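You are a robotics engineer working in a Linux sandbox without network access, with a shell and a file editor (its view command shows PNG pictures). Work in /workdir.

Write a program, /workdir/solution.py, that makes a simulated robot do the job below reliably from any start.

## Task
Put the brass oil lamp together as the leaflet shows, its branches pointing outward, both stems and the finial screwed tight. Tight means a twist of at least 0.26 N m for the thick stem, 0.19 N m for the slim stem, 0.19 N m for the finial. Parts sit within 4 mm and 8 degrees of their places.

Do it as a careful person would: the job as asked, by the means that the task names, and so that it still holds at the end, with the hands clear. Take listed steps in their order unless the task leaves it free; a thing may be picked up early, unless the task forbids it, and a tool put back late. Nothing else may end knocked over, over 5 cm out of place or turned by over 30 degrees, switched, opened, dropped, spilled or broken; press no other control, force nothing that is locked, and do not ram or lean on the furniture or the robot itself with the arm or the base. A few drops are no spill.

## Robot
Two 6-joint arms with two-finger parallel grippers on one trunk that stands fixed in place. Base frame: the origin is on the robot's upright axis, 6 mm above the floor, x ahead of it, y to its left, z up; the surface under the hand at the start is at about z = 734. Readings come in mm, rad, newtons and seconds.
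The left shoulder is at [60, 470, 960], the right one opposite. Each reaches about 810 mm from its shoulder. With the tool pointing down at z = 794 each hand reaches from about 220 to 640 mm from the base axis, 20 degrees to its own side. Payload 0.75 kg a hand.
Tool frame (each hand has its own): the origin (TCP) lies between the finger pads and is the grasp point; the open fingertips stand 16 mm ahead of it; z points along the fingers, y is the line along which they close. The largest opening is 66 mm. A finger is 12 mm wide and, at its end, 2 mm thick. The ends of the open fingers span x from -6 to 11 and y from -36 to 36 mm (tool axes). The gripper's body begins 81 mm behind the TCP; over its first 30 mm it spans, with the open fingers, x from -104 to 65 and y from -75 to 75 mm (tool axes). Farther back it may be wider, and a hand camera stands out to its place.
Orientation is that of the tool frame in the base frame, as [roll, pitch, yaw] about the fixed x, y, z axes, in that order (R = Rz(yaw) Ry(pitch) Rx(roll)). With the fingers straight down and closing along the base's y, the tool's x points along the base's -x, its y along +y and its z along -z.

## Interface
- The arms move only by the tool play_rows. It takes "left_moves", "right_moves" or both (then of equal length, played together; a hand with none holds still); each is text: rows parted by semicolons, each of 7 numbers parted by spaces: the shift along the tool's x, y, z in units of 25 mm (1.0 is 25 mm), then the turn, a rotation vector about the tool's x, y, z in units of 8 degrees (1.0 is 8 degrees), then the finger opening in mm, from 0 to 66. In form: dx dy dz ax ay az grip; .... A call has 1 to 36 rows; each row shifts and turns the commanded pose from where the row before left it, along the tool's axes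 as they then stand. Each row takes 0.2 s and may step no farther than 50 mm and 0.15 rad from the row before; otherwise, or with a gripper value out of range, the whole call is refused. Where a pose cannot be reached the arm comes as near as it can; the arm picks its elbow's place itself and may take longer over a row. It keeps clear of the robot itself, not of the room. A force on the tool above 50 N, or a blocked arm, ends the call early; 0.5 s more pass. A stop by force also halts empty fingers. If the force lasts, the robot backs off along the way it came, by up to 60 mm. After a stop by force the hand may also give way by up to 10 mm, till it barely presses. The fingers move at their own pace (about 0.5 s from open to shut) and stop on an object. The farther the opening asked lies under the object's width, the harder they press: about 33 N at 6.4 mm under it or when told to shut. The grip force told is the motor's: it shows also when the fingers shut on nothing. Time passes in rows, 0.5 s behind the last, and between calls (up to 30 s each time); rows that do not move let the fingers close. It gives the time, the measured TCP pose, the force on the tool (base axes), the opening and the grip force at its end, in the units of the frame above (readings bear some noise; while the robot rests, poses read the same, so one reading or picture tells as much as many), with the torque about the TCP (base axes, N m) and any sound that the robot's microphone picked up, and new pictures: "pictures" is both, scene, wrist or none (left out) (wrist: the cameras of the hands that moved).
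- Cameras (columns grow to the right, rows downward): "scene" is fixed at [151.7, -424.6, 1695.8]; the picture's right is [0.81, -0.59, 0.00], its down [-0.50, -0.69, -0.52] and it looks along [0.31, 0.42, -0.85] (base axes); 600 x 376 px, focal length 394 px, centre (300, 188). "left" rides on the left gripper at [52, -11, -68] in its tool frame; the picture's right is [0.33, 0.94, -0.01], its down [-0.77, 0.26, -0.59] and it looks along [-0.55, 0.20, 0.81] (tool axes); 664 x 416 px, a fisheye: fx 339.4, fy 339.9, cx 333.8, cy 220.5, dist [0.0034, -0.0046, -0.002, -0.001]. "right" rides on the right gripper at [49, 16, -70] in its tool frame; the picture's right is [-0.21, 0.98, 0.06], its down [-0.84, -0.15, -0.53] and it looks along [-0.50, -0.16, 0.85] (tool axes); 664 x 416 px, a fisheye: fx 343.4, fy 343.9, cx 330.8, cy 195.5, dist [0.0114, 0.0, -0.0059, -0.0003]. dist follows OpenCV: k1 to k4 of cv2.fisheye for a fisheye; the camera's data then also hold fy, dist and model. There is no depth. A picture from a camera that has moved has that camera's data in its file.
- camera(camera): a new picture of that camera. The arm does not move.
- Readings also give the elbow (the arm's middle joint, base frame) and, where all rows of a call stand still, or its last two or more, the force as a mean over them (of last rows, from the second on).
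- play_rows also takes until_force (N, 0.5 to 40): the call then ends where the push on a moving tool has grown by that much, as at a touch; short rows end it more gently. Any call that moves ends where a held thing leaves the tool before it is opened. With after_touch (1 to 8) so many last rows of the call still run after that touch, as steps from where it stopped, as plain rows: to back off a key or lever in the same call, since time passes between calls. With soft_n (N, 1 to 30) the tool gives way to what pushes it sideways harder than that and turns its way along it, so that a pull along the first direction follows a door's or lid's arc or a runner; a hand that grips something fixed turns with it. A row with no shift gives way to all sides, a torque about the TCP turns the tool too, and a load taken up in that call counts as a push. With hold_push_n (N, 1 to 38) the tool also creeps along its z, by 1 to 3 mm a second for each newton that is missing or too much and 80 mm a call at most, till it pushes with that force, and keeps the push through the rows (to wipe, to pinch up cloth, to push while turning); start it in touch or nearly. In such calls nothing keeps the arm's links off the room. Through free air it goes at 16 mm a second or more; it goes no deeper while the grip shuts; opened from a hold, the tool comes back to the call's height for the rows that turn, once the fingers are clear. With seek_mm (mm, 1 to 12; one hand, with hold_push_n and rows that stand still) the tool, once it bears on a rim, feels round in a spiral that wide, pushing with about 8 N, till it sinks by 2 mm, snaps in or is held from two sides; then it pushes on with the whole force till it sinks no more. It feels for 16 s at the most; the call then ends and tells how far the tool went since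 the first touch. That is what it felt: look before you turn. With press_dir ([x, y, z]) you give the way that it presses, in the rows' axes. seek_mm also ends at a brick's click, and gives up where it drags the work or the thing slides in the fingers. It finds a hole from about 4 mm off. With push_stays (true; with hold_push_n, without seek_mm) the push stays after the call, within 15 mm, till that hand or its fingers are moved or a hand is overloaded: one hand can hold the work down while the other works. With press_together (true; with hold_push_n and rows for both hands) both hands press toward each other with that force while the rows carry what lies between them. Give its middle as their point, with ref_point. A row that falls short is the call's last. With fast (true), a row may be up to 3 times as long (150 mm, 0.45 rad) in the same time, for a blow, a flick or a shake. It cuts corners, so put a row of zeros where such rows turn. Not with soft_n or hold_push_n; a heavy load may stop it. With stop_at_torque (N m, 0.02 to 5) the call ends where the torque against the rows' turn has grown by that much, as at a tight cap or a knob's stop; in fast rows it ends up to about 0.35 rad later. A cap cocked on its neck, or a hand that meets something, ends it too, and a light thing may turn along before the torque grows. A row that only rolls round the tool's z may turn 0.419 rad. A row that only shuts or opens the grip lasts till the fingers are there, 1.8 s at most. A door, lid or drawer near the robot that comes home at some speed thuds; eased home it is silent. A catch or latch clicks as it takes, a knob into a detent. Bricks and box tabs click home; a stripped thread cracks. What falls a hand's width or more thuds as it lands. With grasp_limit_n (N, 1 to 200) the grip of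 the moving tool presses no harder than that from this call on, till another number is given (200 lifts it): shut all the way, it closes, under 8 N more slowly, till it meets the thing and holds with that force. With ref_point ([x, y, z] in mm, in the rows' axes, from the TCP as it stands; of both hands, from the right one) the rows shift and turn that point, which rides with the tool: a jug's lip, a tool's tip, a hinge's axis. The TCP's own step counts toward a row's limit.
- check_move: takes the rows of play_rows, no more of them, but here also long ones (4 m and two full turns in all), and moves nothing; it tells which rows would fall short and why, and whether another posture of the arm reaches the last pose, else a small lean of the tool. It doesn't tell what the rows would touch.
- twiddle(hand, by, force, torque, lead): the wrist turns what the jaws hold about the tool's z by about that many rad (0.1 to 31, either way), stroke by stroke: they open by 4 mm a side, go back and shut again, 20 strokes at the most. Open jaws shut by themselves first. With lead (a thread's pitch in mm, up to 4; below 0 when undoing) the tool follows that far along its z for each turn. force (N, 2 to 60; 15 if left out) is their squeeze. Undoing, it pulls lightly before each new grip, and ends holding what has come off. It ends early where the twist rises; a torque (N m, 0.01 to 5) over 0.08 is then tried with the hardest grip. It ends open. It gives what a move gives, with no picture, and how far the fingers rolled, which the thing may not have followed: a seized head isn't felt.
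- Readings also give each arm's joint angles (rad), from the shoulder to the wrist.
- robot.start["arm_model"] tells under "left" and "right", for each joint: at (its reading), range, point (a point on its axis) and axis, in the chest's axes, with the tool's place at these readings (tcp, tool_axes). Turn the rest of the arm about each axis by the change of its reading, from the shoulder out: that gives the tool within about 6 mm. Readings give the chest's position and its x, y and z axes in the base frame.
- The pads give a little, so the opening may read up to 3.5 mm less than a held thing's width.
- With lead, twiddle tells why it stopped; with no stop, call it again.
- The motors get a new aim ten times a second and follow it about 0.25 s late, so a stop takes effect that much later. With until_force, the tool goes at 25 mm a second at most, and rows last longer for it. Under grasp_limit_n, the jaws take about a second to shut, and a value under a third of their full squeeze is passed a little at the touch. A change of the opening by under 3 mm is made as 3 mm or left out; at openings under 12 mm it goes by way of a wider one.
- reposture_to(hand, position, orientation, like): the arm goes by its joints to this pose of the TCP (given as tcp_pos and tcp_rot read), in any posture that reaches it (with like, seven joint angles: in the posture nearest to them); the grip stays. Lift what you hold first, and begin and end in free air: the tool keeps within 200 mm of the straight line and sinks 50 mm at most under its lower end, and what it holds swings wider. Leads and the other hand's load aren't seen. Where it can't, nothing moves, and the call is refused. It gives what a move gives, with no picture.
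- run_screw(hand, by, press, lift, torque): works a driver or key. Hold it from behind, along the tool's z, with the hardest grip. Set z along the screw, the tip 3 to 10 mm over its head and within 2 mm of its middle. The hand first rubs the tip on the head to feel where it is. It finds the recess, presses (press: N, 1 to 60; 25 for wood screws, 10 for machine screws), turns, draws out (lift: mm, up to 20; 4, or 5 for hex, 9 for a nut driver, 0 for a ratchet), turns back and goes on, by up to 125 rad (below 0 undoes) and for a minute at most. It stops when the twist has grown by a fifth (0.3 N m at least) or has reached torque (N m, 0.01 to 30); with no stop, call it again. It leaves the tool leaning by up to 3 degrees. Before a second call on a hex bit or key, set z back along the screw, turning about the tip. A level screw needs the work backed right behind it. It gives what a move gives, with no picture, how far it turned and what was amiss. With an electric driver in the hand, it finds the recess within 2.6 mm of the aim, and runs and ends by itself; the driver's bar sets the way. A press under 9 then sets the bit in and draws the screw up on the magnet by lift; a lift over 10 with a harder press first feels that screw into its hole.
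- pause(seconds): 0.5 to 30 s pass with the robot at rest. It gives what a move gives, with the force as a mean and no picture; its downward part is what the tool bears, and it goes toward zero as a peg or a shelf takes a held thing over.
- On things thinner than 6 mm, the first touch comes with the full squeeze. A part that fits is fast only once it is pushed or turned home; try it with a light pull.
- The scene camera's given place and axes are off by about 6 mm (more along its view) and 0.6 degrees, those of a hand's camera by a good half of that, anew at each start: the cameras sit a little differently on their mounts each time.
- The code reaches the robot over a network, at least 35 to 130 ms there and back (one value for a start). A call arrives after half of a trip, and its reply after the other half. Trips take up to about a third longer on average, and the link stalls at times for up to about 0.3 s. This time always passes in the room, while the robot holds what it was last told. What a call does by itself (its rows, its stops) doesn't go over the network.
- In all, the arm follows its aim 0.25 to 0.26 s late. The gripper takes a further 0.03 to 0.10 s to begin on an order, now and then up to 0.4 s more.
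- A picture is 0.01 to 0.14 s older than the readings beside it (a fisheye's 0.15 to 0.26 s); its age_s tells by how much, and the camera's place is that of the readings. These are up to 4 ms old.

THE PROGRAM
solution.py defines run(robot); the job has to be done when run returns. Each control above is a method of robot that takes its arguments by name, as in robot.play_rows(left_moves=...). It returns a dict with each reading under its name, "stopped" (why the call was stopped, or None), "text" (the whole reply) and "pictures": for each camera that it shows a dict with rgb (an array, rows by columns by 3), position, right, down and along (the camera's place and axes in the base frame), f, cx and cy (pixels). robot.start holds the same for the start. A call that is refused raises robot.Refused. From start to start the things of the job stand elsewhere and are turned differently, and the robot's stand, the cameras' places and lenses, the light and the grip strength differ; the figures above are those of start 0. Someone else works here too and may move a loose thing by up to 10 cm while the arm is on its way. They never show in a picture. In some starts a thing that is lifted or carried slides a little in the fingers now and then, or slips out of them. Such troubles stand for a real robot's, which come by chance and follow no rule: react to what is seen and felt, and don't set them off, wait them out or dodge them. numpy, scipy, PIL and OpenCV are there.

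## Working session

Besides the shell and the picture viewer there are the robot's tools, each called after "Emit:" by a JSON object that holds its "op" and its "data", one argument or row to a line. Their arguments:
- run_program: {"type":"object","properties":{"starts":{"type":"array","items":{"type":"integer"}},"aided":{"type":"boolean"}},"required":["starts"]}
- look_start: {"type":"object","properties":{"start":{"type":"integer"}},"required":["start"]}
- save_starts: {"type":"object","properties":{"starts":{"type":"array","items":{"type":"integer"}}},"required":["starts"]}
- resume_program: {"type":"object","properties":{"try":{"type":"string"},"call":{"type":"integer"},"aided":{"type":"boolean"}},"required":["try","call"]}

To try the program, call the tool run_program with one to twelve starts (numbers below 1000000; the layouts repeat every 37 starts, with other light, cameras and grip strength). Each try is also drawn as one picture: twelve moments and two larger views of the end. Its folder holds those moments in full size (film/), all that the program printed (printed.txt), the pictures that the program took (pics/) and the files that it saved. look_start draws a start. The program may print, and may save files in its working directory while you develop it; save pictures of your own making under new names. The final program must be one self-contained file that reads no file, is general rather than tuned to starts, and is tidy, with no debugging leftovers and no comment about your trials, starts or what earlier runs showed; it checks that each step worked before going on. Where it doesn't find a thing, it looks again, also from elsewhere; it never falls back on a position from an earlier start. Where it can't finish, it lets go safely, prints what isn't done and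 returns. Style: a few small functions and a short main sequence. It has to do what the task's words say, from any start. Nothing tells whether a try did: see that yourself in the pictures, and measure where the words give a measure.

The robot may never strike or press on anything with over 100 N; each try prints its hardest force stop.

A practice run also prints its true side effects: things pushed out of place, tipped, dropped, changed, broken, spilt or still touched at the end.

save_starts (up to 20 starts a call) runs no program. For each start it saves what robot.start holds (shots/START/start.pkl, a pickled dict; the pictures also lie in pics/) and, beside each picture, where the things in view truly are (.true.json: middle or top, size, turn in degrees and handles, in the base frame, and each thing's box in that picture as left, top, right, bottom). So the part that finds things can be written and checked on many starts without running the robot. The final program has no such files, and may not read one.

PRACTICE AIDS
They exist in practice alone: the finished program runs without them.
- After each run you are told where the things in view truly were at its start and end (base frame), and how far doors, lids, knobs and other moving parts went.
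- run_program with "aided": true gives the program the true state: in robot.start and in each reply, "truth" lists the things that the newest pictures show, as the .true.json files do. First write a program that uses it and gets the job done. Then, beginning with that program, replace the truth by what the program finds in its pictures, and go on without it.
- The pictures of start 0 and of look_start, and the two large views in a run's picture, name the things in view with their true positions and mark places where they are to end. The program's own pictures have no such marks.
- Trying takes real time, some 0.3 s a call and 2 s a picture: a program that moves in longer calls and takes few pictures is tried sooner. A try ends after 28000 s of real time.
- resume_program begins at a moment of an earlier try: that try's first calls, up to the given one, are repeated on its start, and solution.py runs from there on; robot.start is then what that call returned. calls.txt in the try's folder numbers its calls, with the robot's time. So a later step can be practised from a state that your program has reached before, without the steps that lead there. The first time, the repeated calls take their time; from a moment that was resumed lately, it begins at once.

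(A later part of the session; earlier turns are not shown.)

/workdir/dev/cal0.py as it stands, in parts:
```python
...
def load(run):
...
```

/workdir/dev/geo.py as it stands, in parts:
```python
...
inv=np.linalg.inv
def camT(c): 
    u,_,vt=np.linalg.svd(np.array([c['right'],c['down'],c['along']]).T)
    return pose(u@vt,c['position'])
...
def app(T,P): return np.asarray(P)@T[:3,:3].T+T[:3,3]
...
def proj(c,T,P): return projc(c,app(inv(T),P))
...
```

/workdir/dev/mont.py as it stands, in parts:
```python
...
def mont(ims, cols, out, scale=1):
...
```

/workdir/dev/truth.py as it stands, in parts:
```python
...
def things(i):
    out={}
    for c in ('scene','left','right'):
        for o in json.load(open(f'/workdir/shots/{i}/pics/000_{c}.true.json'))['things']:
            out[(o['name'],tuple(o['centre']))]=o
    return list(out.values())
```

View /workdir/start0/pics/000_scene.png

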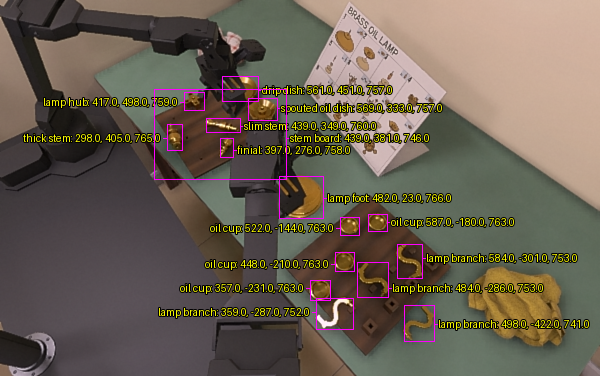

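View /workdir/tmp/m.png

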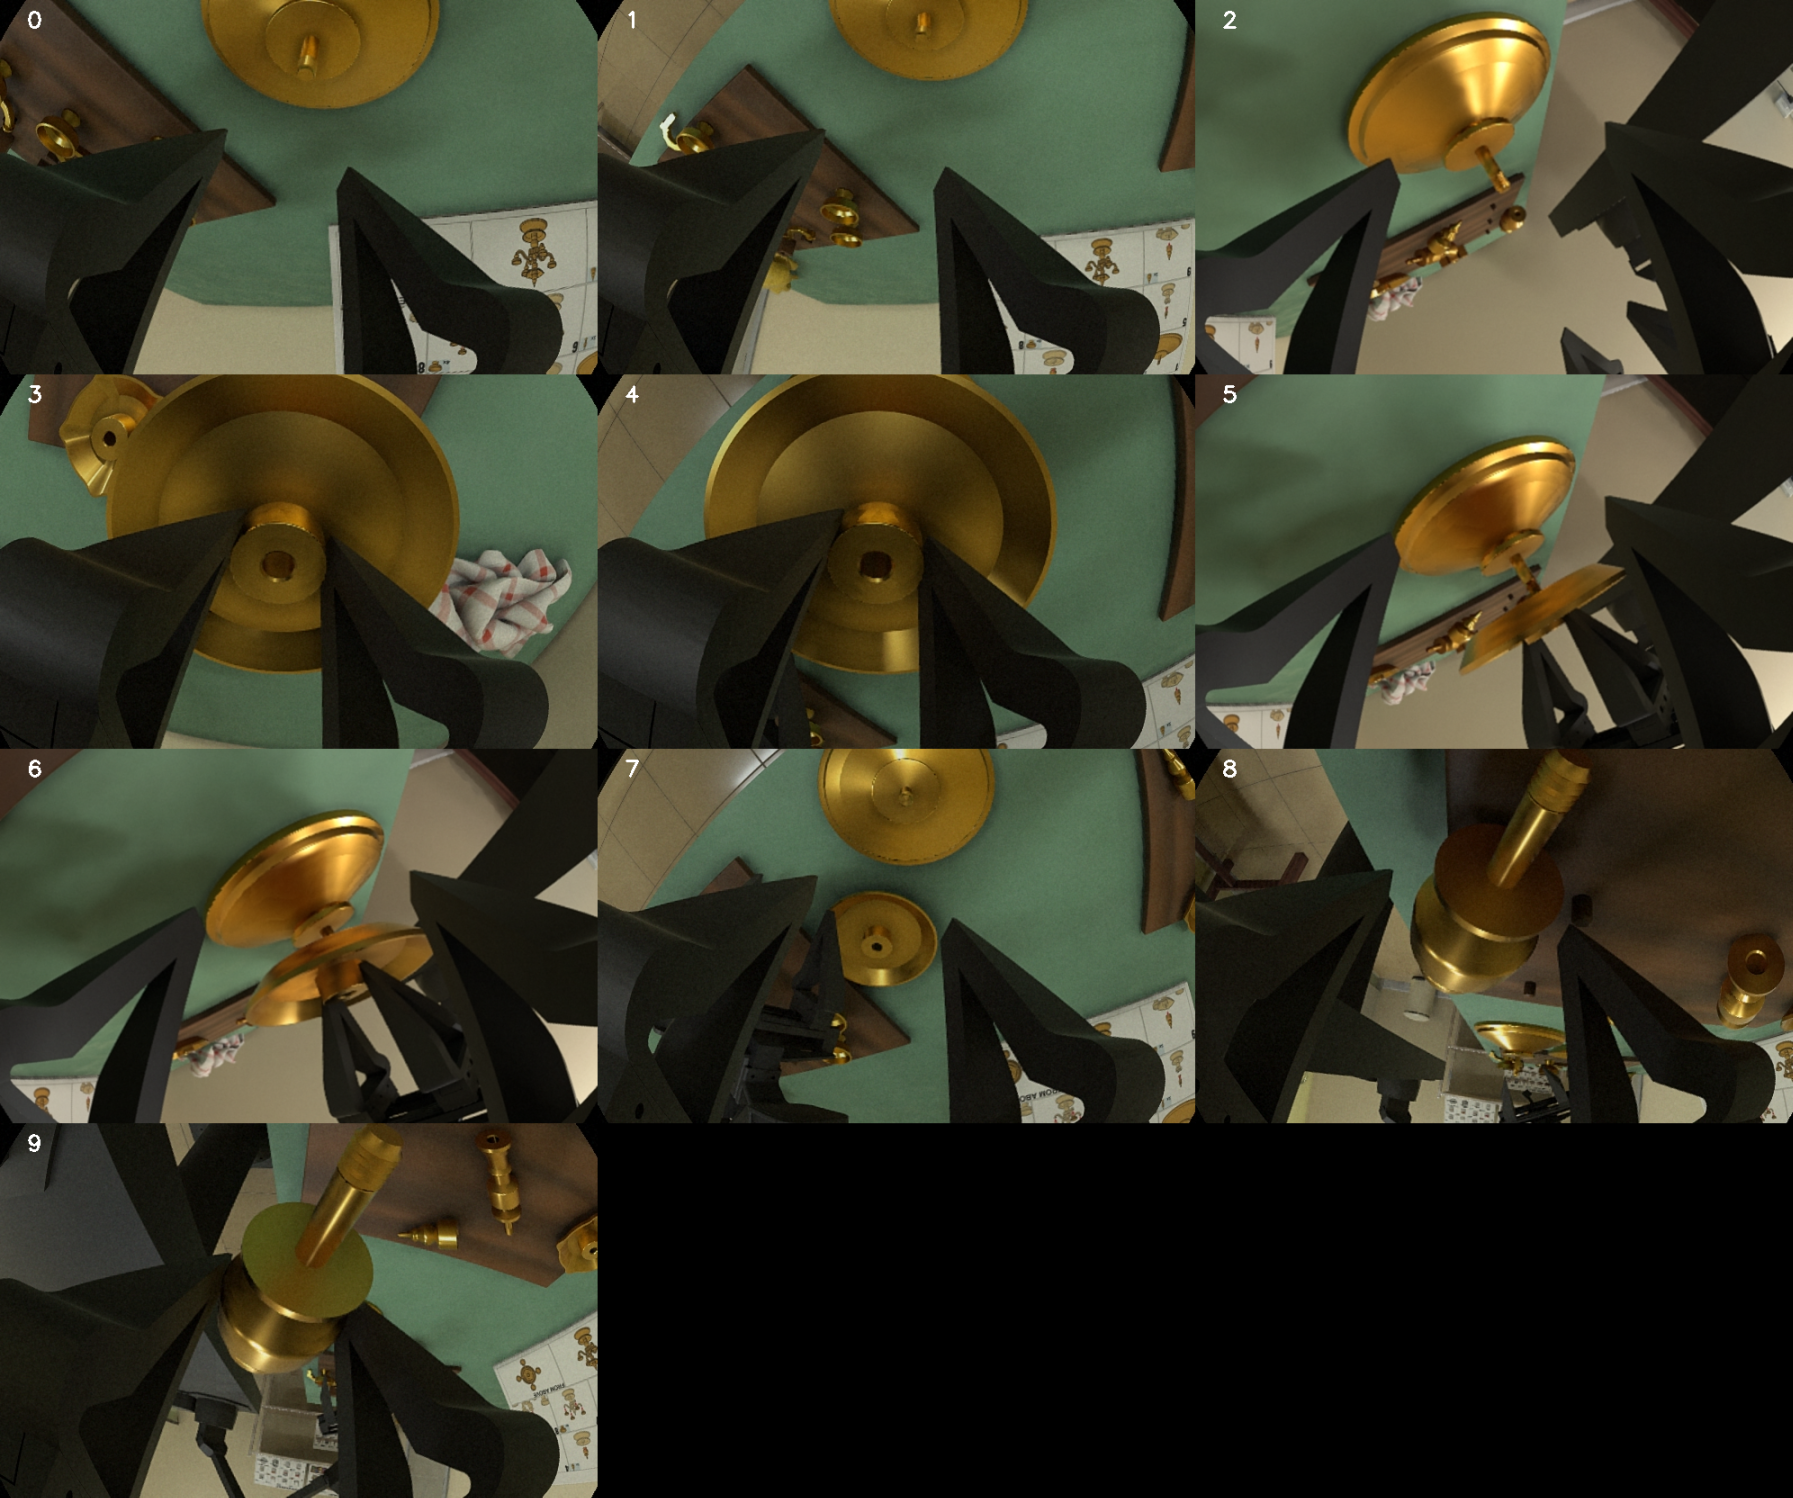

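```bash
cd /workdir && cat tmp/main.py && cat runs/009_start0/printed.txt | head -80; cat dev/truth.py dev/vw.py dev/mont.py dev/rect.py; ls runs/009_start0 runs/009_start0/*/ | head -50
```

```text
def main(b):
    L,R='left','right'
    b.go(R,tool([380,-250,950],DN,[0,1,0]))
    z=[.3,-.3,-1]; T=tool([482,23,798],z,[1,1,0])
    b.grip[L]=40; b.go(L,sh(T,[0,0,60])); 
    b.pic(L); T[:2,3]=b.thing('foot')['centre'][:2]; b.line(L,sh(T,[0,0,40])); b.line(L,T); b.fine(L,T)
    b.jaw(L,0); T2=T.copy(); T2[:2,3]=342,33; b.line(L,T2,step=8,free=False); b.state(L,'moved'); b.goal[L]=b.q(L); b.drive(L,[b.q(L)],free=False)
    b.jaw(L,40); b.line(L,sh(T2,[0,0,100])); b.pic(L); b.show('foot')
    f=np.array(b.thing('foot')['centre']); b.look(R,f+[0,0,20],[-.2,1,-.3],170)
    T=tool([561,451,770],DN,[0,1,0]); b.grip[L]=45; b.go(L,sh(T,[0,0,100])); b.line(L,sh(T,[0,0,20])); b.fine(L,sh(T,[0,0,20])); b.line(L,T,step=5); b.fine(L,T)
    b.jaw(L,0); b.state(L,'grip'); G=inv(b.T(L))@pose(np.eye(3),[561,451,747]); b.load[L]=4; b.line(L,sh(T,[0,0,100])); b.fine(L,sh(T,[0,0,100])); b.pic(L); b.show('drip'); b.state(L)
    P=pose(rz(-.8),[f[0],f[1],802])@inv(G); b.go(L,sh(P,[0,0,40])); b.line(L,P,step=8); b.fine(L,P); b.pic(L); b.pic(R); b.show('drip','foot')
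    for i in range(4):
        b.line(L,sh(P,[0,0,-8*(i+1)]),step=2,free=False); b.state(L,'down')
    b.drive(L,[b.goal[L]]*3,push=6,free=False); b.state(L,'push'); b.pic(R); b.show('drip','foot')
    b.load[L]=0; b.drive(L,[b.q(L)]*2,free=False); b.jaw(L,45); b.state(L,'open'); b.line(L,sh(b.T(L),[0,0,100])); b.pic(L); b.show('drip','foot')
    a=np.radians(75); e=np.array([np.cos(a),np.sin(a),0]); S=tool(np.array([298,405,765.3])-45.5*e,e,[0,0,1]); c=app(S,[0,0,31])
    Dst=lambda yaw,z:pose(rz(yaw),[f[0],f[1],z]); best=None
    for sgn in(1,-1):
        zz=unit(np.array(DN)-.6*e); T=tool(c-6*zz,zz,sgn*np.cross(e,DN)); G=inv(T)@S
        if b.solve(L,T) is None: continue
        for yaw in np.arange(-3.1,3.1,.1):
            q=b.solve(L,Dst(yaw,800)@inv(G))
            if q is not None and q[4]>.3:
                cst=abs(q[3])+.2*abs(q[5])
                if best is None or cst<best[0]: best=(cst,T,yaw,q)
    _,T,yaw,q=best; print(q,b.solve(L,T))
    b.grip[L]=60; b.go(L,sh(T,[0,0,100])); b.line(L,sh(T,-30*T[:3,2])); b.line(L,T,step=5); b.fine(L,T); b.pic(L); b.jaw(L,0); b.state(L,'grip'); G=inv(b.T(L))@S
    b.load[L]=3; b.line(L,sh(T,[0,0,150])); b.fine(L,sh(T,[0,0,150])); b.pic(L); b.show('thick'); print(app(b.T(L)@G,[0,0,45.5]))
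    P=Dst(yaw,803)@inv(G); b.go(L,sh(P,[0,0,60])); b.line(L,P,step=8); b.fine(L,P); b.pic(L); b.pic(R); b.show('thick','foot'); print(app(b.T(L)@G,[0,0,45.5]))
    print('STATE',b.bias,b.lean,b.qc)
  fine [0.73 1.58 1.15 2.09 2.54 1.85 2.38 1.39] bias [-1.25 -6.36  0.19 -5.82 -5.02  0.74]
moved left [348.82  39.49 794.64] z [ 0.28 -0.27 -0.92] F [5.9, -5.2, 0.1] M [-0.04, 0.01, 0.02] w 7.6 33.0 t 27.3
    lamp foot [350.0, 37.0, 766.0] -59.0 0
  fine [0.58] bias [-0.87  3.8  -2.76  6.14 -1.84 -3.17]
  fine [0.95 0.41] bias [-3.25  0.52  4.73  6.96 -8.35 -2.47]
grip left [561.33 451.14 769.45] z [ 0. -0. -1.] F [5.0, -1.2, 5.1] M [0.35, 0.19, -0.08] w 27.7 32.9 t 55.0
  fine [1.79 0.9  1.29 1.12 2.1  2.83 0.64 1.53] bias [-1.22 -1.79 -2.87  3.06  1.89 -0.29]
    drip dish [561.0, 450.0, 857.0] 37.0 0
 left [560.99 451.68 870.04] z [ 0. -0. -1.] F [5.0, -1.4, -2.6] M [0.05, 0.08, 0.02] w 27.7 32.7 t 64.9
STOP stopped in row 2 (left hand): the arm was blocked (hand on the other arm); the commanded pose is now the measured one
  fine [20.93 12.56  7.02  7.2   6.41  6.97  4.22 13.64] bias [126.83  22.71  17.33   9.99 -11.57 -44.69]
    lamp foot [350.0, 37.0, 766.0] -59.0 0
    drip dish [356.0, 37.0, 812.0] -9.0 1
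down left [353.09  36.27 821.54] z [ 0.01 -0.01 -1.  ] F [-2.8, 6.0, 6.0] M [0.07, -0.05, 0.0] w 27.7 32.6 t 82.9
down left [353.72  34.23 821.4 ] z [ 0.01 -0.02 -1.  ] F [0.4, 2.3, 11.2] M [0.11, 0.0, 0.04] w 27.4 32.8 t 84.8
down left [356.68  30.73 819.44] z [ 0.03 -0.04 -1.  ] F [-1.3, 4.2, 14.4] M [-0.13, -0.19, 0.08] w 27.0 32.8 t 86.4
down left [358.77  27.96 818.56] z [ 0.04 -0.06 -1.  ] F [-0.9, 6.0, 18.9] M [-0.08, -0.1, 0.04] w 27.0 33.9 t 88.0
push left [359.63  26.94 818.19] z [ 0.04 -0.06 -1.  ] F [-1.6, 4.3, 23.0] M [-0.31, -0.35, -0.02] w 27.0 33.0 t 89.3
    lamp foot [350.0, 37.0, 766.0] -59.0 0
    drip dish [360.0, 24.0, 805.0] -1.0 13
open left [361.53  24.76 818.01] z [ 0.05 -0.07 -1.  ] F [2.6, -3.6, -2.6] M [-0.12, -0.07, 0.01] w 44.6 0.1 t 92.2
    lamp foot [350.0, 38.0, 766.0] -59.0 0
    drip dish [468.0, -50.0, 744.0] -6.0 0
[ 1.25  1.18  0.65 -0.83  1.88 -1.08] [-0.1   0.34  2.42  0.84  0.78 -2.63]
STOP stopped in row 2 (left hand): the force on the tool passed its limit at 55 N (the readings are from after the stop); the commanded pose is now the measured one
  fine [2.83 2.62 2.56 2.55 1.98 2.01 2.15 2.12] bias [181.38  85.46 -57.03 -92.65  -9.73  46.48]
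grip left [299.72 393.06 771.75] z [-0.11 -0.49 -0.86] F [2.6, 1.3, 16.6] M [-0.17, -0.23, 0.11] w 36.7 32.9 t 121.0
  fine [6.98 2.09 0.7  0.89 0.82 1.41 0.84 1.22] bias [180.28  88.09 -50.07 -38.2   -8.79   0.19]
    thick stem [298.0, 404.0, 915.0] 165.0 90
[293.35 406.24 915.  ]
Traceback (most recent call last):
  File "solution.py", line 205, in run
    try: main(b)
         ~~~~^^^
  File "solution.py", line 201, in main
    P=Dst(yaw,803)@inv(G); b.go(L,sh(P,[0,0,60])); b.line(L,P,step=8); b.fine(L,P); b.pic(L); b.pic(R); b.show('thick','foot'); print(app(b.T(L)@G,[0,0,45.5]))
                                                   ~~~~~~^^^^^^^^^^^^
  File "solution.py", line 161, in line
    return s.drive(h,[s.solve(h,pose(Rot.from_rotvec(w*t).as_matrix()@A[:3,:3],A[:3,3]+d*t)) for t in np.arange(1,n+1)/n],**k)
           ~~~~~~~^^^^^^^^^^^^^^^^^^^^^^^^^^^^^^^^^^^^^^^^^^^^^^^^^^^^^^^^^^^^^^^^^^^^^^^^^^^^^^^^^^^^^^^^^^^^^^^^^^^^^^^^^^^^
  File "solution.py", line 146, in drive
    s.lean[h]=np.clip(s.lean[h]+(g-s.goal[h])/.0015,-1,1); s.goal[h]=g
                                 ~^~~~~~~~~~
TypeError: unsupported operand type(s) for -: 'NoneType' and 'float'
import json,glob,os
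def things(i):
    out={}
    for c in ('scene','left','right'):
        for o in json.load(open(f'/workdir/shots/{i}/pics/000_{c}.true.json'))['things']:
            out[(o['name'],tuple(o['centre']))]=o
    return list(out.values())
import sys,glob; sys.path.insert(0,'dev')
from geo import *
from mont import mont
run=glob.glob('runs/%03d_*'%int(sys.argv[1]))[0]
V=pickle.load(open(run+'/views.pkl','rb')); print(len(V),''.join(v['h'][0] for v in V))
idx=eval(sys.argv[2]) if len(sys.argv)>2 else range(len(V))
ims=[cv2.putText(V[i]['c']['rgb'][...,::-1].copy(),str(i),(30,30),0,.8,(255,255,255),2) for i in idx]
mont(ims,int(sys.argv[3]) if len(sys.argv)>3 else 3,'tmp/m.png',float(sys.argv[4]) if len(sys.argv)>4 else .9)
import sys, cv2, numpy as np
def mont(ims, cols, out, scale=1):
    h=max(i.shape[0] for i in ims); w=max(i.shape[1] for i in ims)
    rows=(len(ims)+cols-1)//cols
    M=np.zeros((rows*h,cols*w,3),np.uint8)
    for k,i in enumerate(ims):
        if i.ndim==2: i=np.dstack([i]*3)
        M[k//cols*h:k//cols*h+i.shape[0],k%cols*w:k%cols*w+i.shape[1]]=i
    if scale!=1: M=cv2.resize(M,None,fx=scale,fy=scale,interpolation=cv2.INTER_CUBIC if scale>1 else cv2.INTER_AREA)
    cv2.imwrite(out,M)
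if __name__=='__main__':
    out,cols,scale=sys.argv[1],int(sys.argv[2]),float(sys.argv[3])
    mont([cv2.imread(f) for f in sys.argv[4:]],cols,out,scale)
import sys; sys.path.insert(0,'dev')
from geo import *
from mont import mont
def rect(v,o,ex_,ey_,xr,yr,k=7,s=1.0,gain=1.3):
    X,Y=np.meshgrid(np.arange(xr[0],xr[1],1/k),np.arange(yr[1],yr[0],-1/k))
    uv=proj(v['c'],v['T'],np.array(o)+s*(X[...,None]*ex_+Y[...,None]*ey_)).astype(np.float32)
    im=cv2.remap(v['c']['rgb'][...,::-1],uv[...,0],uv[...,1],cv2.INTER_CUBIC); im=(255*(im/255.)**(1/gain)).astype(np.uint8)
    for x in range(int(np.ceil(xr[0]/10))*10,int(xr[1]),10):
        cv2.putText(im,str(x),(int((x-xr[0])*k)-8,12),0,.4,(255,255,255))
    for y in range(int(np.ceil(yr[0]/10))*10,int(yr[1]),10):
        cv2.putText(im,str(y),(0,int((yr[1]-y)*k)+4),0,.4,(255,255,255))
    for x in range(int(np.ceil(xr[0]/5))*5,int(xr[1]),5):
        for y in range(int(np.ceil(yr[0]/5))*5,int(yr[1]),5):
            cv2.circle(im,(int((x-xr[0])*k),int((yr[1]-y)*k)),1+(x%10==0 and y%10==0),(255,255,0),-1)
    return im
runs/009_start0:
calls.txt
film
film.png
pics
printed.txt
solution.py
views.pkl

runs/009_start0/film/:
00_0s.png
01_11s.png
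02_23s.png
03_40s.png
04_55s.png
05_71s.png
06_81s.png
07_92s.png
08_108s.png
09_121s.png
10_139s.png
11_151s.png

runs/009_start0/pics/:
000_left.json
000_left.png
000_right.json
000_right.png
000_scene.json
000_scene.png
005_left.json
005_left.png
024_left.json
024_left.png
028_right.json
028_right.png
046_left.json
046_left.png
060_left.json
060_left.png
061_right.json
061_right.png
068_right.json
068_right.png
073_left.json
073_left.png
089_left.json
089_left.png
102_left.json
102_left.png
```

```bash
cd /workdir && python3 - <<'E'
import sys; sys.path.insert(0,'dev')
from truth import things
for i in range(25):
    T=things(i); print(i, '; '.join('%s %d,%d,%d y%d t%d'%(o['name'].replace('lamp ','').replace(' stem','').replace('oil ','').replace(' dish',''),*o['centre'],o['yaw'],o['tilt']) for o in sorted(T,key=lambda o:o['name']) if 'board' not in o['name']))
E
cat shots/0/pics/000_scene.true.json | head -c 1500; ls pics
```

```text
0 drip 561,451,757 y36 t0; finial 397,276,758 y-60 t100; branch 359,-287,752 y5 t79; branch 484,-286,753 y-79 t90; branch 498,-422,741 y178 t90; branch 584,-301,753 y83 t90; foot 482,23,766 y-68 t0; hub 417,498,759 y-95 t0; cup 357,-231,763 y-176 t0; cup 448,-210,763 y23 t0; cup 522,-144,763 y25 t0; cup 587,-180,763 y-43 t0; slim 439,349,760 y37 t90; spouted 569,333,757 y-70 t0; thick 298,405,765 y165 t90
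1 drip 515,240,767 y100 t0; finial 334,207,769 y-61 t100; branch 619,-368,763 y162 t83; branch 444,-465,776 y9 t8; branch 462,-411,764 y164 t90; branch 381,-341,764 y-27 t90; foot 564,-11,777 y11 t0; hub 646,365,770 y-82 t0; cup 393,-267,774 y2 t0; cup 517,-249,774 y-108 t0; cup 531,-361,774 y128 t0; cup 628,-438,774 y77 t0; slim 386,375,771 y8 t90; spouted 347,302,767 y-3 t0; thick 445,341,776 y14 t90
2 drip 549,447,759 y134 t15; finial 348,255,761 y-172 t100; branch 314,-329,757 y39 t86; branch 342,-445,752 y95 t92; branch 427,-447,755 y-65 t90; branch 580,-434,752 y-144 t89; foot 521,-46,769 y152 t0; hub 438,269,762 y48 t0; cup 333,-256,766 y-174 t0; cup 416,-277,766 y-10 t0; cup 492,-242,766 y-47 t0; cup 545,-354,766 y-121 t0; slim 688,220,752 y-26 t90; spouted 548,231,760 y-27 t0; thick 403,424,768 y-67 t90
3 drip 633,389,766 y-57 t0; finial 460,247,767 y-29 t100; branch 306,-385,774 y-45 t8; branch 430,-396,761 y76 t86; branch 566,-399,762 y-142 t83; branch 368,-358,763 y-87 t90; foot 446,85,776 y133 t0; hub 549,444,768 y-61 t0; cup 327,-214,772 y-76 t0; cup 513,-272,772 y174 t0; cup 474,-438,761 y-14 t64; cup 480,-183,772 y-42 t0; slim 366,325,769 y-54 t90; spouted 564,248,766 y-1 t0; thick 373,415,775 y-13 t90
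4 drip 593,-185,759 y114 t0; finial 392,-374,777 y67 t0; branch 696,291,756 y-51 t90; branch 436,297,754 y-141 t90; branch 480,240,756 y93 t90; branch 637,352,756 y-83 t90; foot 464,30,769 y153 t0; hub 475,-345,761 y-112 t0; cup 430,394,765 y115 t0; cup 554,327,765 y158 t0; cup 529,-445,754 y67 t61; cup 699,368,765 y-79 t0; slim 504,430,763 y-24 t90; spouted 610,-319,759 y-149 t0; thick 396,-255,768 y-20 t90
5 drip 407,-420,760 y43 t0; finial 343,141,749 y106 t100; branch 669,-392,765 y-136 t5; branch 450,375,769 y-135 t8; branch 412,444,755 y94 t90; branch 602,-411,769 y110 t8; foot 514,-37,770 y32 t0; hub 630,-386,763 y-93 t0; cup 566,355,767 y167 t0; cup 475,312,767 y21 t0; cup 371,240,767 y86 t0; cup 290,329,767 y-99 t0; slim 522,-351,764 y-81 t90; spouted 421,-269,760 y168 t0; thick 333,275,769 y87 t90
6 drip 711,338,758 y-92 t10; finial 484,200,765 y-170 t100; branch 463,-432,780 y171 t4; branch 406,-477,759 y-5 t8; branch 671,-499,754 y-103 t110; branch 665,-415,760 y131 t90; foot 522,-104,773 y140 t0; hub 717,221,754 y166 t0; cup 384,-316,769 y125 t0; cup 587,-411,769 y2 t0; cup 504,-285,769 y72 t0; cup 535,-377,769 y154 t0; slim 443,265,767 y85 t90; spouted 588,211,763 y-112 t0; thick 494,383,772 y119 t90
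7 drip 590,407,770 y44 t0; finial 476,246,772 y-7 t100; branch 365,-376,763 y-179 t56; branch 439,-267,767 y-138 t90; branch 476,-374,771 y-88 t28; branch 302,-292,767 y-141 t90; foot 439,56,780 y-134 t0; hub 451,354,772 y-134 t0; cup 318,-145,776 y98 t0; cup 375,-159,776 y-25 t0; cup 468,-153,776 y-61 t0; cup 521,-193,776 y-143 t0; slim 462,460,774 y-140 t90; spouted 558,267,770 y-55 t0; thick 350,450,779 y-122 t90
8 drip 594,411,751 y-89 t0; finial 464,248,752 y-152 t100; branch 438,-324,748 y-174 t90; branch 504,-378,767 y55 t6; branch 592,-307,748 y-123 t90; branch 640,-343,754 y118 t115; foot 488,43,760 y25 t0; hub 497,294,753 y106 t0; cup 423,-261,756 y-112 t0; cup 502,-242,756 y-49 t0; cup 570,-229,756 y-143 t0; cup 623,-241,756 y156 t0; slim 368,327,754 y-85 t90; spouted 578,267,751 y34 t0; thick 387,382,784 y96 t0
9 drip 703,240,766 y-97 t16; finial 539,74,769 y116 t100; branch 467,-408,764 y-168 t90; branch 492,-495,786 y96 t0; branch 525,-569,772 y73 t5; branch 655,-500,764 y86 t90; foot 623,-134,777 y-43 t0; hub 500,134,770 y-27 t0; cup 385,-556,773 y24 t0; cup 538,-481,773 y-78 t0; cup 385,-458,773 y-68 t0; cup 619,-405,773 y148 t0; slim 414,294,771 y174 t90; spouted 630,77,767 y28 t0; thick 496,238,776 y-137 t90
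10 drip 605,468,762 y-15 t0; finial 451,268,763 y-107 t100; branch 363,-393,766 y61 t5; branch 400,-328,759 y125 t90; branch 572,-408,758 y-167 t8; branch 604,-311,780 y104 t0; foot 497,76,771 y170 t0; hub 476,467,764 y164 t0; cup 607,-185,768 y-144 t0; cup 437,-242,768 y-132 t0; cup 541,-165,768 y30 t0; cup 548,-240,768 y80 t0; slim 616,296,758 y80 t102; spouted 461,372,762 y154 t0; thick 350,314,770 y120 t90
11 drip 569,369,766 y71 t0; finial 476,219,768 y137 t100; branch 585,-391,771 y95 t5; branch 459,-253,763 y-2 t90; branch 658,-345,762 y168 t77; branch 661,-407,771 y176 t5; foot 500,12,776 y-88 t0; hub 459,275,769 y-177 t0; cup 567,-209,772 y-30 t0; cup 469,-189,772 y23 t0; cup 528,-409,772 y-170 t0; cup 566,-276,772 y-65 t0; slim 350,246,770 y-24 t90; spouted 326,391,766 y-66 t0; thick 446,396,775 y-140 t90
12 drip 632,377,750 y180 t13; finial 272,247,743 y46 t100; branch 315,-306,750 y-167 t90; branch 287,-232,747 y-39 t98; branch 431,-451,739 y151 t90; branch 412,-310,750 y80 t90; foot 375,68,762 y180 t0; hub 427,380,755 y-59 t0; cup 285,-435,747 y96 t0; cup 475,-310,758 y85 t0; cup 558,-453,747 y78 t0; cup 556,-208,758 y-1 t0; slim 532,443,756 y-110 t90; spouted 565,251,753 y96 t0; thick 533,367,761 y110 t90
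13 drip 641,397,752 y95 t0; finial 548,207,753 y-8 t100; branch 574,-512,737 y176 t90; branch 432,-421,760 y78 t8; branch 383,-351,749 y144 t90; branch 499,-359,749 y30 t90; foot 563,2,761 y144 t0; hub 397,371,754 y-175 t0; cup 365,-260,758 y152 t0; cup 518,-261,758 y-46 t0; cup 344,-395,758 y129 t0; cup 621,-350,758 y55 t0; slim 517,296,755 y-155 t90; spouted 636,278,752 y67 t0; thick 478,367,760 y-38 t90
14 drip 643,488,759 y32 t0; finial 389,282,751 y116 t88; branch 488,-332,759 y-141 t20; branch 479,-174,756 y11 t90; branch 556,-252,756 y12 t90; branch 658,-184,756 y-1 t90; foot 625,108,769 y45 t0; hub 355,436,761 y-138 t0; cup 397,-116,765 y54 t0; cup 403,-212,765 y132 t0; cup 657,-328,754 y-32 t62; cup 526,-94,765 y163 t0; slim 340,528,750 y153 t90; spouted 581,333,759 y-81 t0; thick 489,462,768 y-91 t90
15 drip 519,489,760 y-53 t0; finial 287,316,761 y178 t100; branch 391,-266,768 y5 t8; branch 400,-169,757 y3 t90; branch 512,-320,750 y-167 t114; branch 586,-283,755 y-63 t90; foot 449,119,770 y102 t0; hub 408,497,762 y-109 t0; cup 322,-164,766 y-72 t0; cup 403,-102,766 y44 t0; cup 425,-316,766 y-29 t0; cup 513,-126,766 y-60 t0; slim 608,453,755 y133 t102; spouted 506,346,760 y111 t0; thick 410,407,769 y130 t90
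16 drip 641,360,766 y86 t0; finial 445,158,771 y-91 t85; branch 416,-365,761 y156 t90; branch 407,-500,762 y-36 t8; branch 382,-394,766 y168 t20; branch 637,-398,763 y-36 t90; foot 561,-2,775 y-47 t0; hub 478,224,768 y155 t0; cup 514,-465,771 y-146 t0; cup 470,-280,771 y-11 t0; cup 589,-318,771 y19 t0; cup 653,-326,771 y-135 t0; slim 485,367,769 y-147 t90; spouted 574,181,766 y-109 t0; thick 401,395,762 y51 t90
17 drip 606,449,761 y-107 t0; finial 403,295,765 y-3 t90; branch 301,-348,757 y34 t85; branch 316,-226,769 y-74 t8; branch 525,-411,756 y-31 t90; branch 592,-355,755 y129 t100; foot 562,-14,770 y-135 t0; hub 497,391,763 y-161 t0; cup 379,-422,755 y-124 t0; cup 442,-199,767 y-88 t0; cup 447,-430,755 y-56 t0; cup 416,-282,767 y-110 t0; slim 433,439,765 y124 t90; spouted 574,245,761 y-67 t0; thick 508,493,769 y161 t90
18 drip 542,259,761 y3 t0; finial 356,58,763 y19 t100; branch 343,-469,758 y-67 t90; branch 310,-433,770 y177 t8; branch 417,-601,757 y89 t90; branch 583,-540,754 y-103 t71; foot 438,-121,771 y54 t0; hub 406,147,764 y31 t0; cup 317,-388,768 y-30 t0; cup 396,-404,768 y-120 t0; cup 451,-437,768 y-163 t0; cup 504,-468,768 y54 t0; slim 420,288,765 y-3 t90; spouted 558,45,761 y7 t0; thick 627,138,770 y42 t90
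19 drip 660,470,754 y-114 t0; finial 441,268,755 y-18 t100; branch 314,-348,750 y65 t82; branch 426,-350,773 y85 t0; branch 500,-414,762 y-9 t8; branch 599,-384,762 y-42 t9; foot 566,33,764 y-170 t0; hub 481,487,756 y92 t0; cup 376,-248,760 y-56 t0; cup 446,-180,760 y91 t0; cup 495,-215,760 y25 t0; cup 595,-283,760 y46 t0; slim 400,397,758 y-102 t90; spouted 656,289,754 y98 t0; thick 512,429,763 y77 t90
20 drip 686,347,754 y87 t11; finial 488,139,759 y66 t100; branch 488,-429,766 y137 t8; branch 399,-466,758 y-120 t114; branch 498,-518,766 y169 t8; branch 565,-345,755 y16 t90; foot 629,-132,767 y-145 t0; hub 474,301,760 y150 t0; cup 397,-387,764 y61 t0; cup 462,-334,764 y-56 t0; cup 568,-407,764 y-79 t0; cup 664,-540,753 y2 t64; slim 364,356,761 y-33 t90; spouted 623,195,758 y152 t0; thick 510,204,766 y91 t90
21 drip 631,365,757 y134 t0; finial 501,197,758 y-128 t100; branch 309,-471,752 y-33 t90; branch 419,-354,754 y-162 t90; branch 364,-359,754 y-147 t90; branch 518,-483,752 y129 t85; foot 538,-50,766 y-34 t0; hub 482,264,759 y-170 t0; cup 299,-401,763 y95 t0; cup 551,-329,763 y-25 t0; cup 486,-313,763 y-33 t0; cup 331,-278,763 y-62 t0; slim 415,375,760 y-77 t90; spouted 664,223,757 y143 t0; thick 536,368,765 y-28 t90
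22 drip 675,349,759 y161 t9; finial 428,112,766 y9 t100; branch 539,-464,762 y-97 t90; branch 463,-441,762 y-137 t90; branch 454,-547,750 y-14 t90; branch 338,-510,765 y-87 t20; foot 573,-86,773 y102 t0; hub 361,340,767 y175 t0; cup 619,-527,760 y-118 t61; cup 483,-353,770 y159 t0; cup 371,-331,770 y-143 t0; cup 617,-381,770 y-97 t0; slim 518,377,757 y-121 t90; spouted 579,144,764 y76 t0; thick 374,160,772 y-179 t90
23 drip 484,282,758 y-167 t0; finial 530,82,759 y-83 t100; branch 430,-585,743 y15 t90; branch 537,-412,755 y-40 t90; branch 320,-475,759 y-123 t114; branch 564,-558,762 y46 t5; foot 413,-139,767 y51 t0; hub 348,159,760 y-46 t0; cup 325,-386,764 y73 t0; cup 414,-402,764 y-86 t0; cup 489,-363,764 y-30 t0; cup 580,-365,764 y54 t0; slim 368,253,761 y-120 t90; spouted 630,241,758 y-141 t0; thick 516,142,766 y-42 t90
24 drip 565,272,753 y56 t0; finial 300,90,744 y-6 t100; branch 332,-410,751 y171 t90; branch 407,-440,761 y35 t8; branch 357,-509,749 y-113 t90; branch 589,-531,743 y-115 t89; foot 549,-119,763 y-14 t0; hub 454,260,756 y-13 t0; cup 468,-566,749 y-25 t61; cup 515,-361,759 y53 t0; cup 498,-487,759 y69 t0; cup 587,-381,759 y-88 t0; slim 345,247,757 y19 t90; spouted 594,163,753 y-66 t0; thick 657,270,750 y-59 t90
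{"time_s": 0.0, "things": [{"name": "lamp foot", "centre": [482.0, 23.0, 766.0], "size": [136.0, 136.0, 64.0], "yaw": -68.0, "tilt": 0, "foot_top_z": [734.0, 798.0], "box": [279, 176, 323, 218]}, {"name": "drip dish", "centre": [561.0, 451.0, 757.0], "size": [116.0, 117.0, 19.0], "yaw": 36.0, "tilt": 0, "foot_top_z": [747.0, 766.0], "box": [222, 76, 258, 101]}, {"name": "lamp hub", "centre": [417.0, 498.0, 759.0], "size": [59.0, 59.0, 24.0], "yaw": -95.0, "tilt": 0, "foot_top_z": [747.0, 771.0], "box": [184, 92, 204, 110]}, {"name": "spouted oil dish", "centre": [569.0, 333.0, 757.0], "size": [91.0, 91.0, 19.0], "yaw": -70.0, "tilt": 0, "foot_top_z": [747.0, 766.0], "box": [248, 98, 277, 120]}, {"name": "lamp branch", "centre": [359.0, -287.0, 752.0], "size": [91.0, 16.0, 47.0], "yaw": 5.0, "tilt": 79, "foot_top_z": [730.0, 775.0], "box": [316, 298, 353, 329]}, {"name": "oil cup", "centre": [357.0, -231.0, 763.0], "size": [44.0, 44.0, 31.0], "yaw": -176.0, "tilt": 0, "foot_top_z": [747.0, 779.0], "box": [310, 280, 330, 300]}, {"name": "lamp branch", "centre": [484.0, -286.0, 753.0], "size": [91.0, 16.0, 47.0], "yaw": -79.0, "tilt": 90, "foot_top_z": [743.0, 764.0], "box": [357, 262, 388, 297]}, {"name": "oil cup", "centre": [448.0, -210.0, 763.0], "size": [44.0, 44.0, 31.0], "yaw": 23.0, "tilt": 0, "foot_top_z": [747.0, 779.0], "box": [335, 252, 354, 271]}, {"name": "lamp branch", "centre": [498.0, -422.0, 741.0], "size": [91.0, 16.0, 47.0], "yaw": 178.0, "tilt": 90, "foot_to
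```

```bash
cd /workdir
python3 - <<'E'
import sys; sys.path.insert(0,'dev')
from geo import *
from mont import mont
ims=[]
for i in range(25):
    s=pickle.load(open(f'shots/{i}/start.pkl','rb')); c=s['pictures']['scene']; print(i,np.round(c['position']),end='; ')
    if i in (0,1,2,3,4,5,6,7,8):
        im=(255*(c['rgb'][...,::-1]/255.)**.6).astype(np.uint8).copy()
        T=camT(c)
        for z,col in ((833,(0,0,255)),):
            for y in np.arange(-600,601,50):
                for x in (100,150,200):
                    P=np.array([x,y,z])
                    if app(inv(T),P)[2]>50:
                        u=proj(c,T,P); cv2.circle(im,tuple(int(a) for a in u),1,col,-1)
        ims.append(im)
mont(ims,3,'tmp/m.png',1)
E
```

```text
0 [ 152. -425. 1696.]; 1 [ 278. -867. 1394.]; 2 [ 206. -782. 1541.]; 3 [  -47. -1020.  2222.]; 4 [ -831. -1260.  2204.]; 5 [ 436. -821. 1434.]; 6 [ 122. -849. 1395.]; 7 [-560. -710. 2068.]; 8 [  73. -762. 1649.]; 9 [ 166. -870. 1460.]; 10 [ 505. -742. 1530.]; 11 [ 323.  619. 1745.]; 12 [   48. -1128.  1546.]; 13 [  61. -770. 1979.]; 14 [ 207.  775. 1576.]; 15 [ 492. -761. 1408.]; 16 [ 203. -813. 2058.]; 17 [-126. -790. 1818.]; 18 [-182. -680. 1977.]; 19 [ 154. -817. 1891.]; 20 [ -308. -1085.  2098.]; 21 [ -572. -1457.  2307.]; 22 [-1088. -1984.  2342.]; 23 [ 254. -933. 1419.]; 24 [ -41. -730. 1986.]; 
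```

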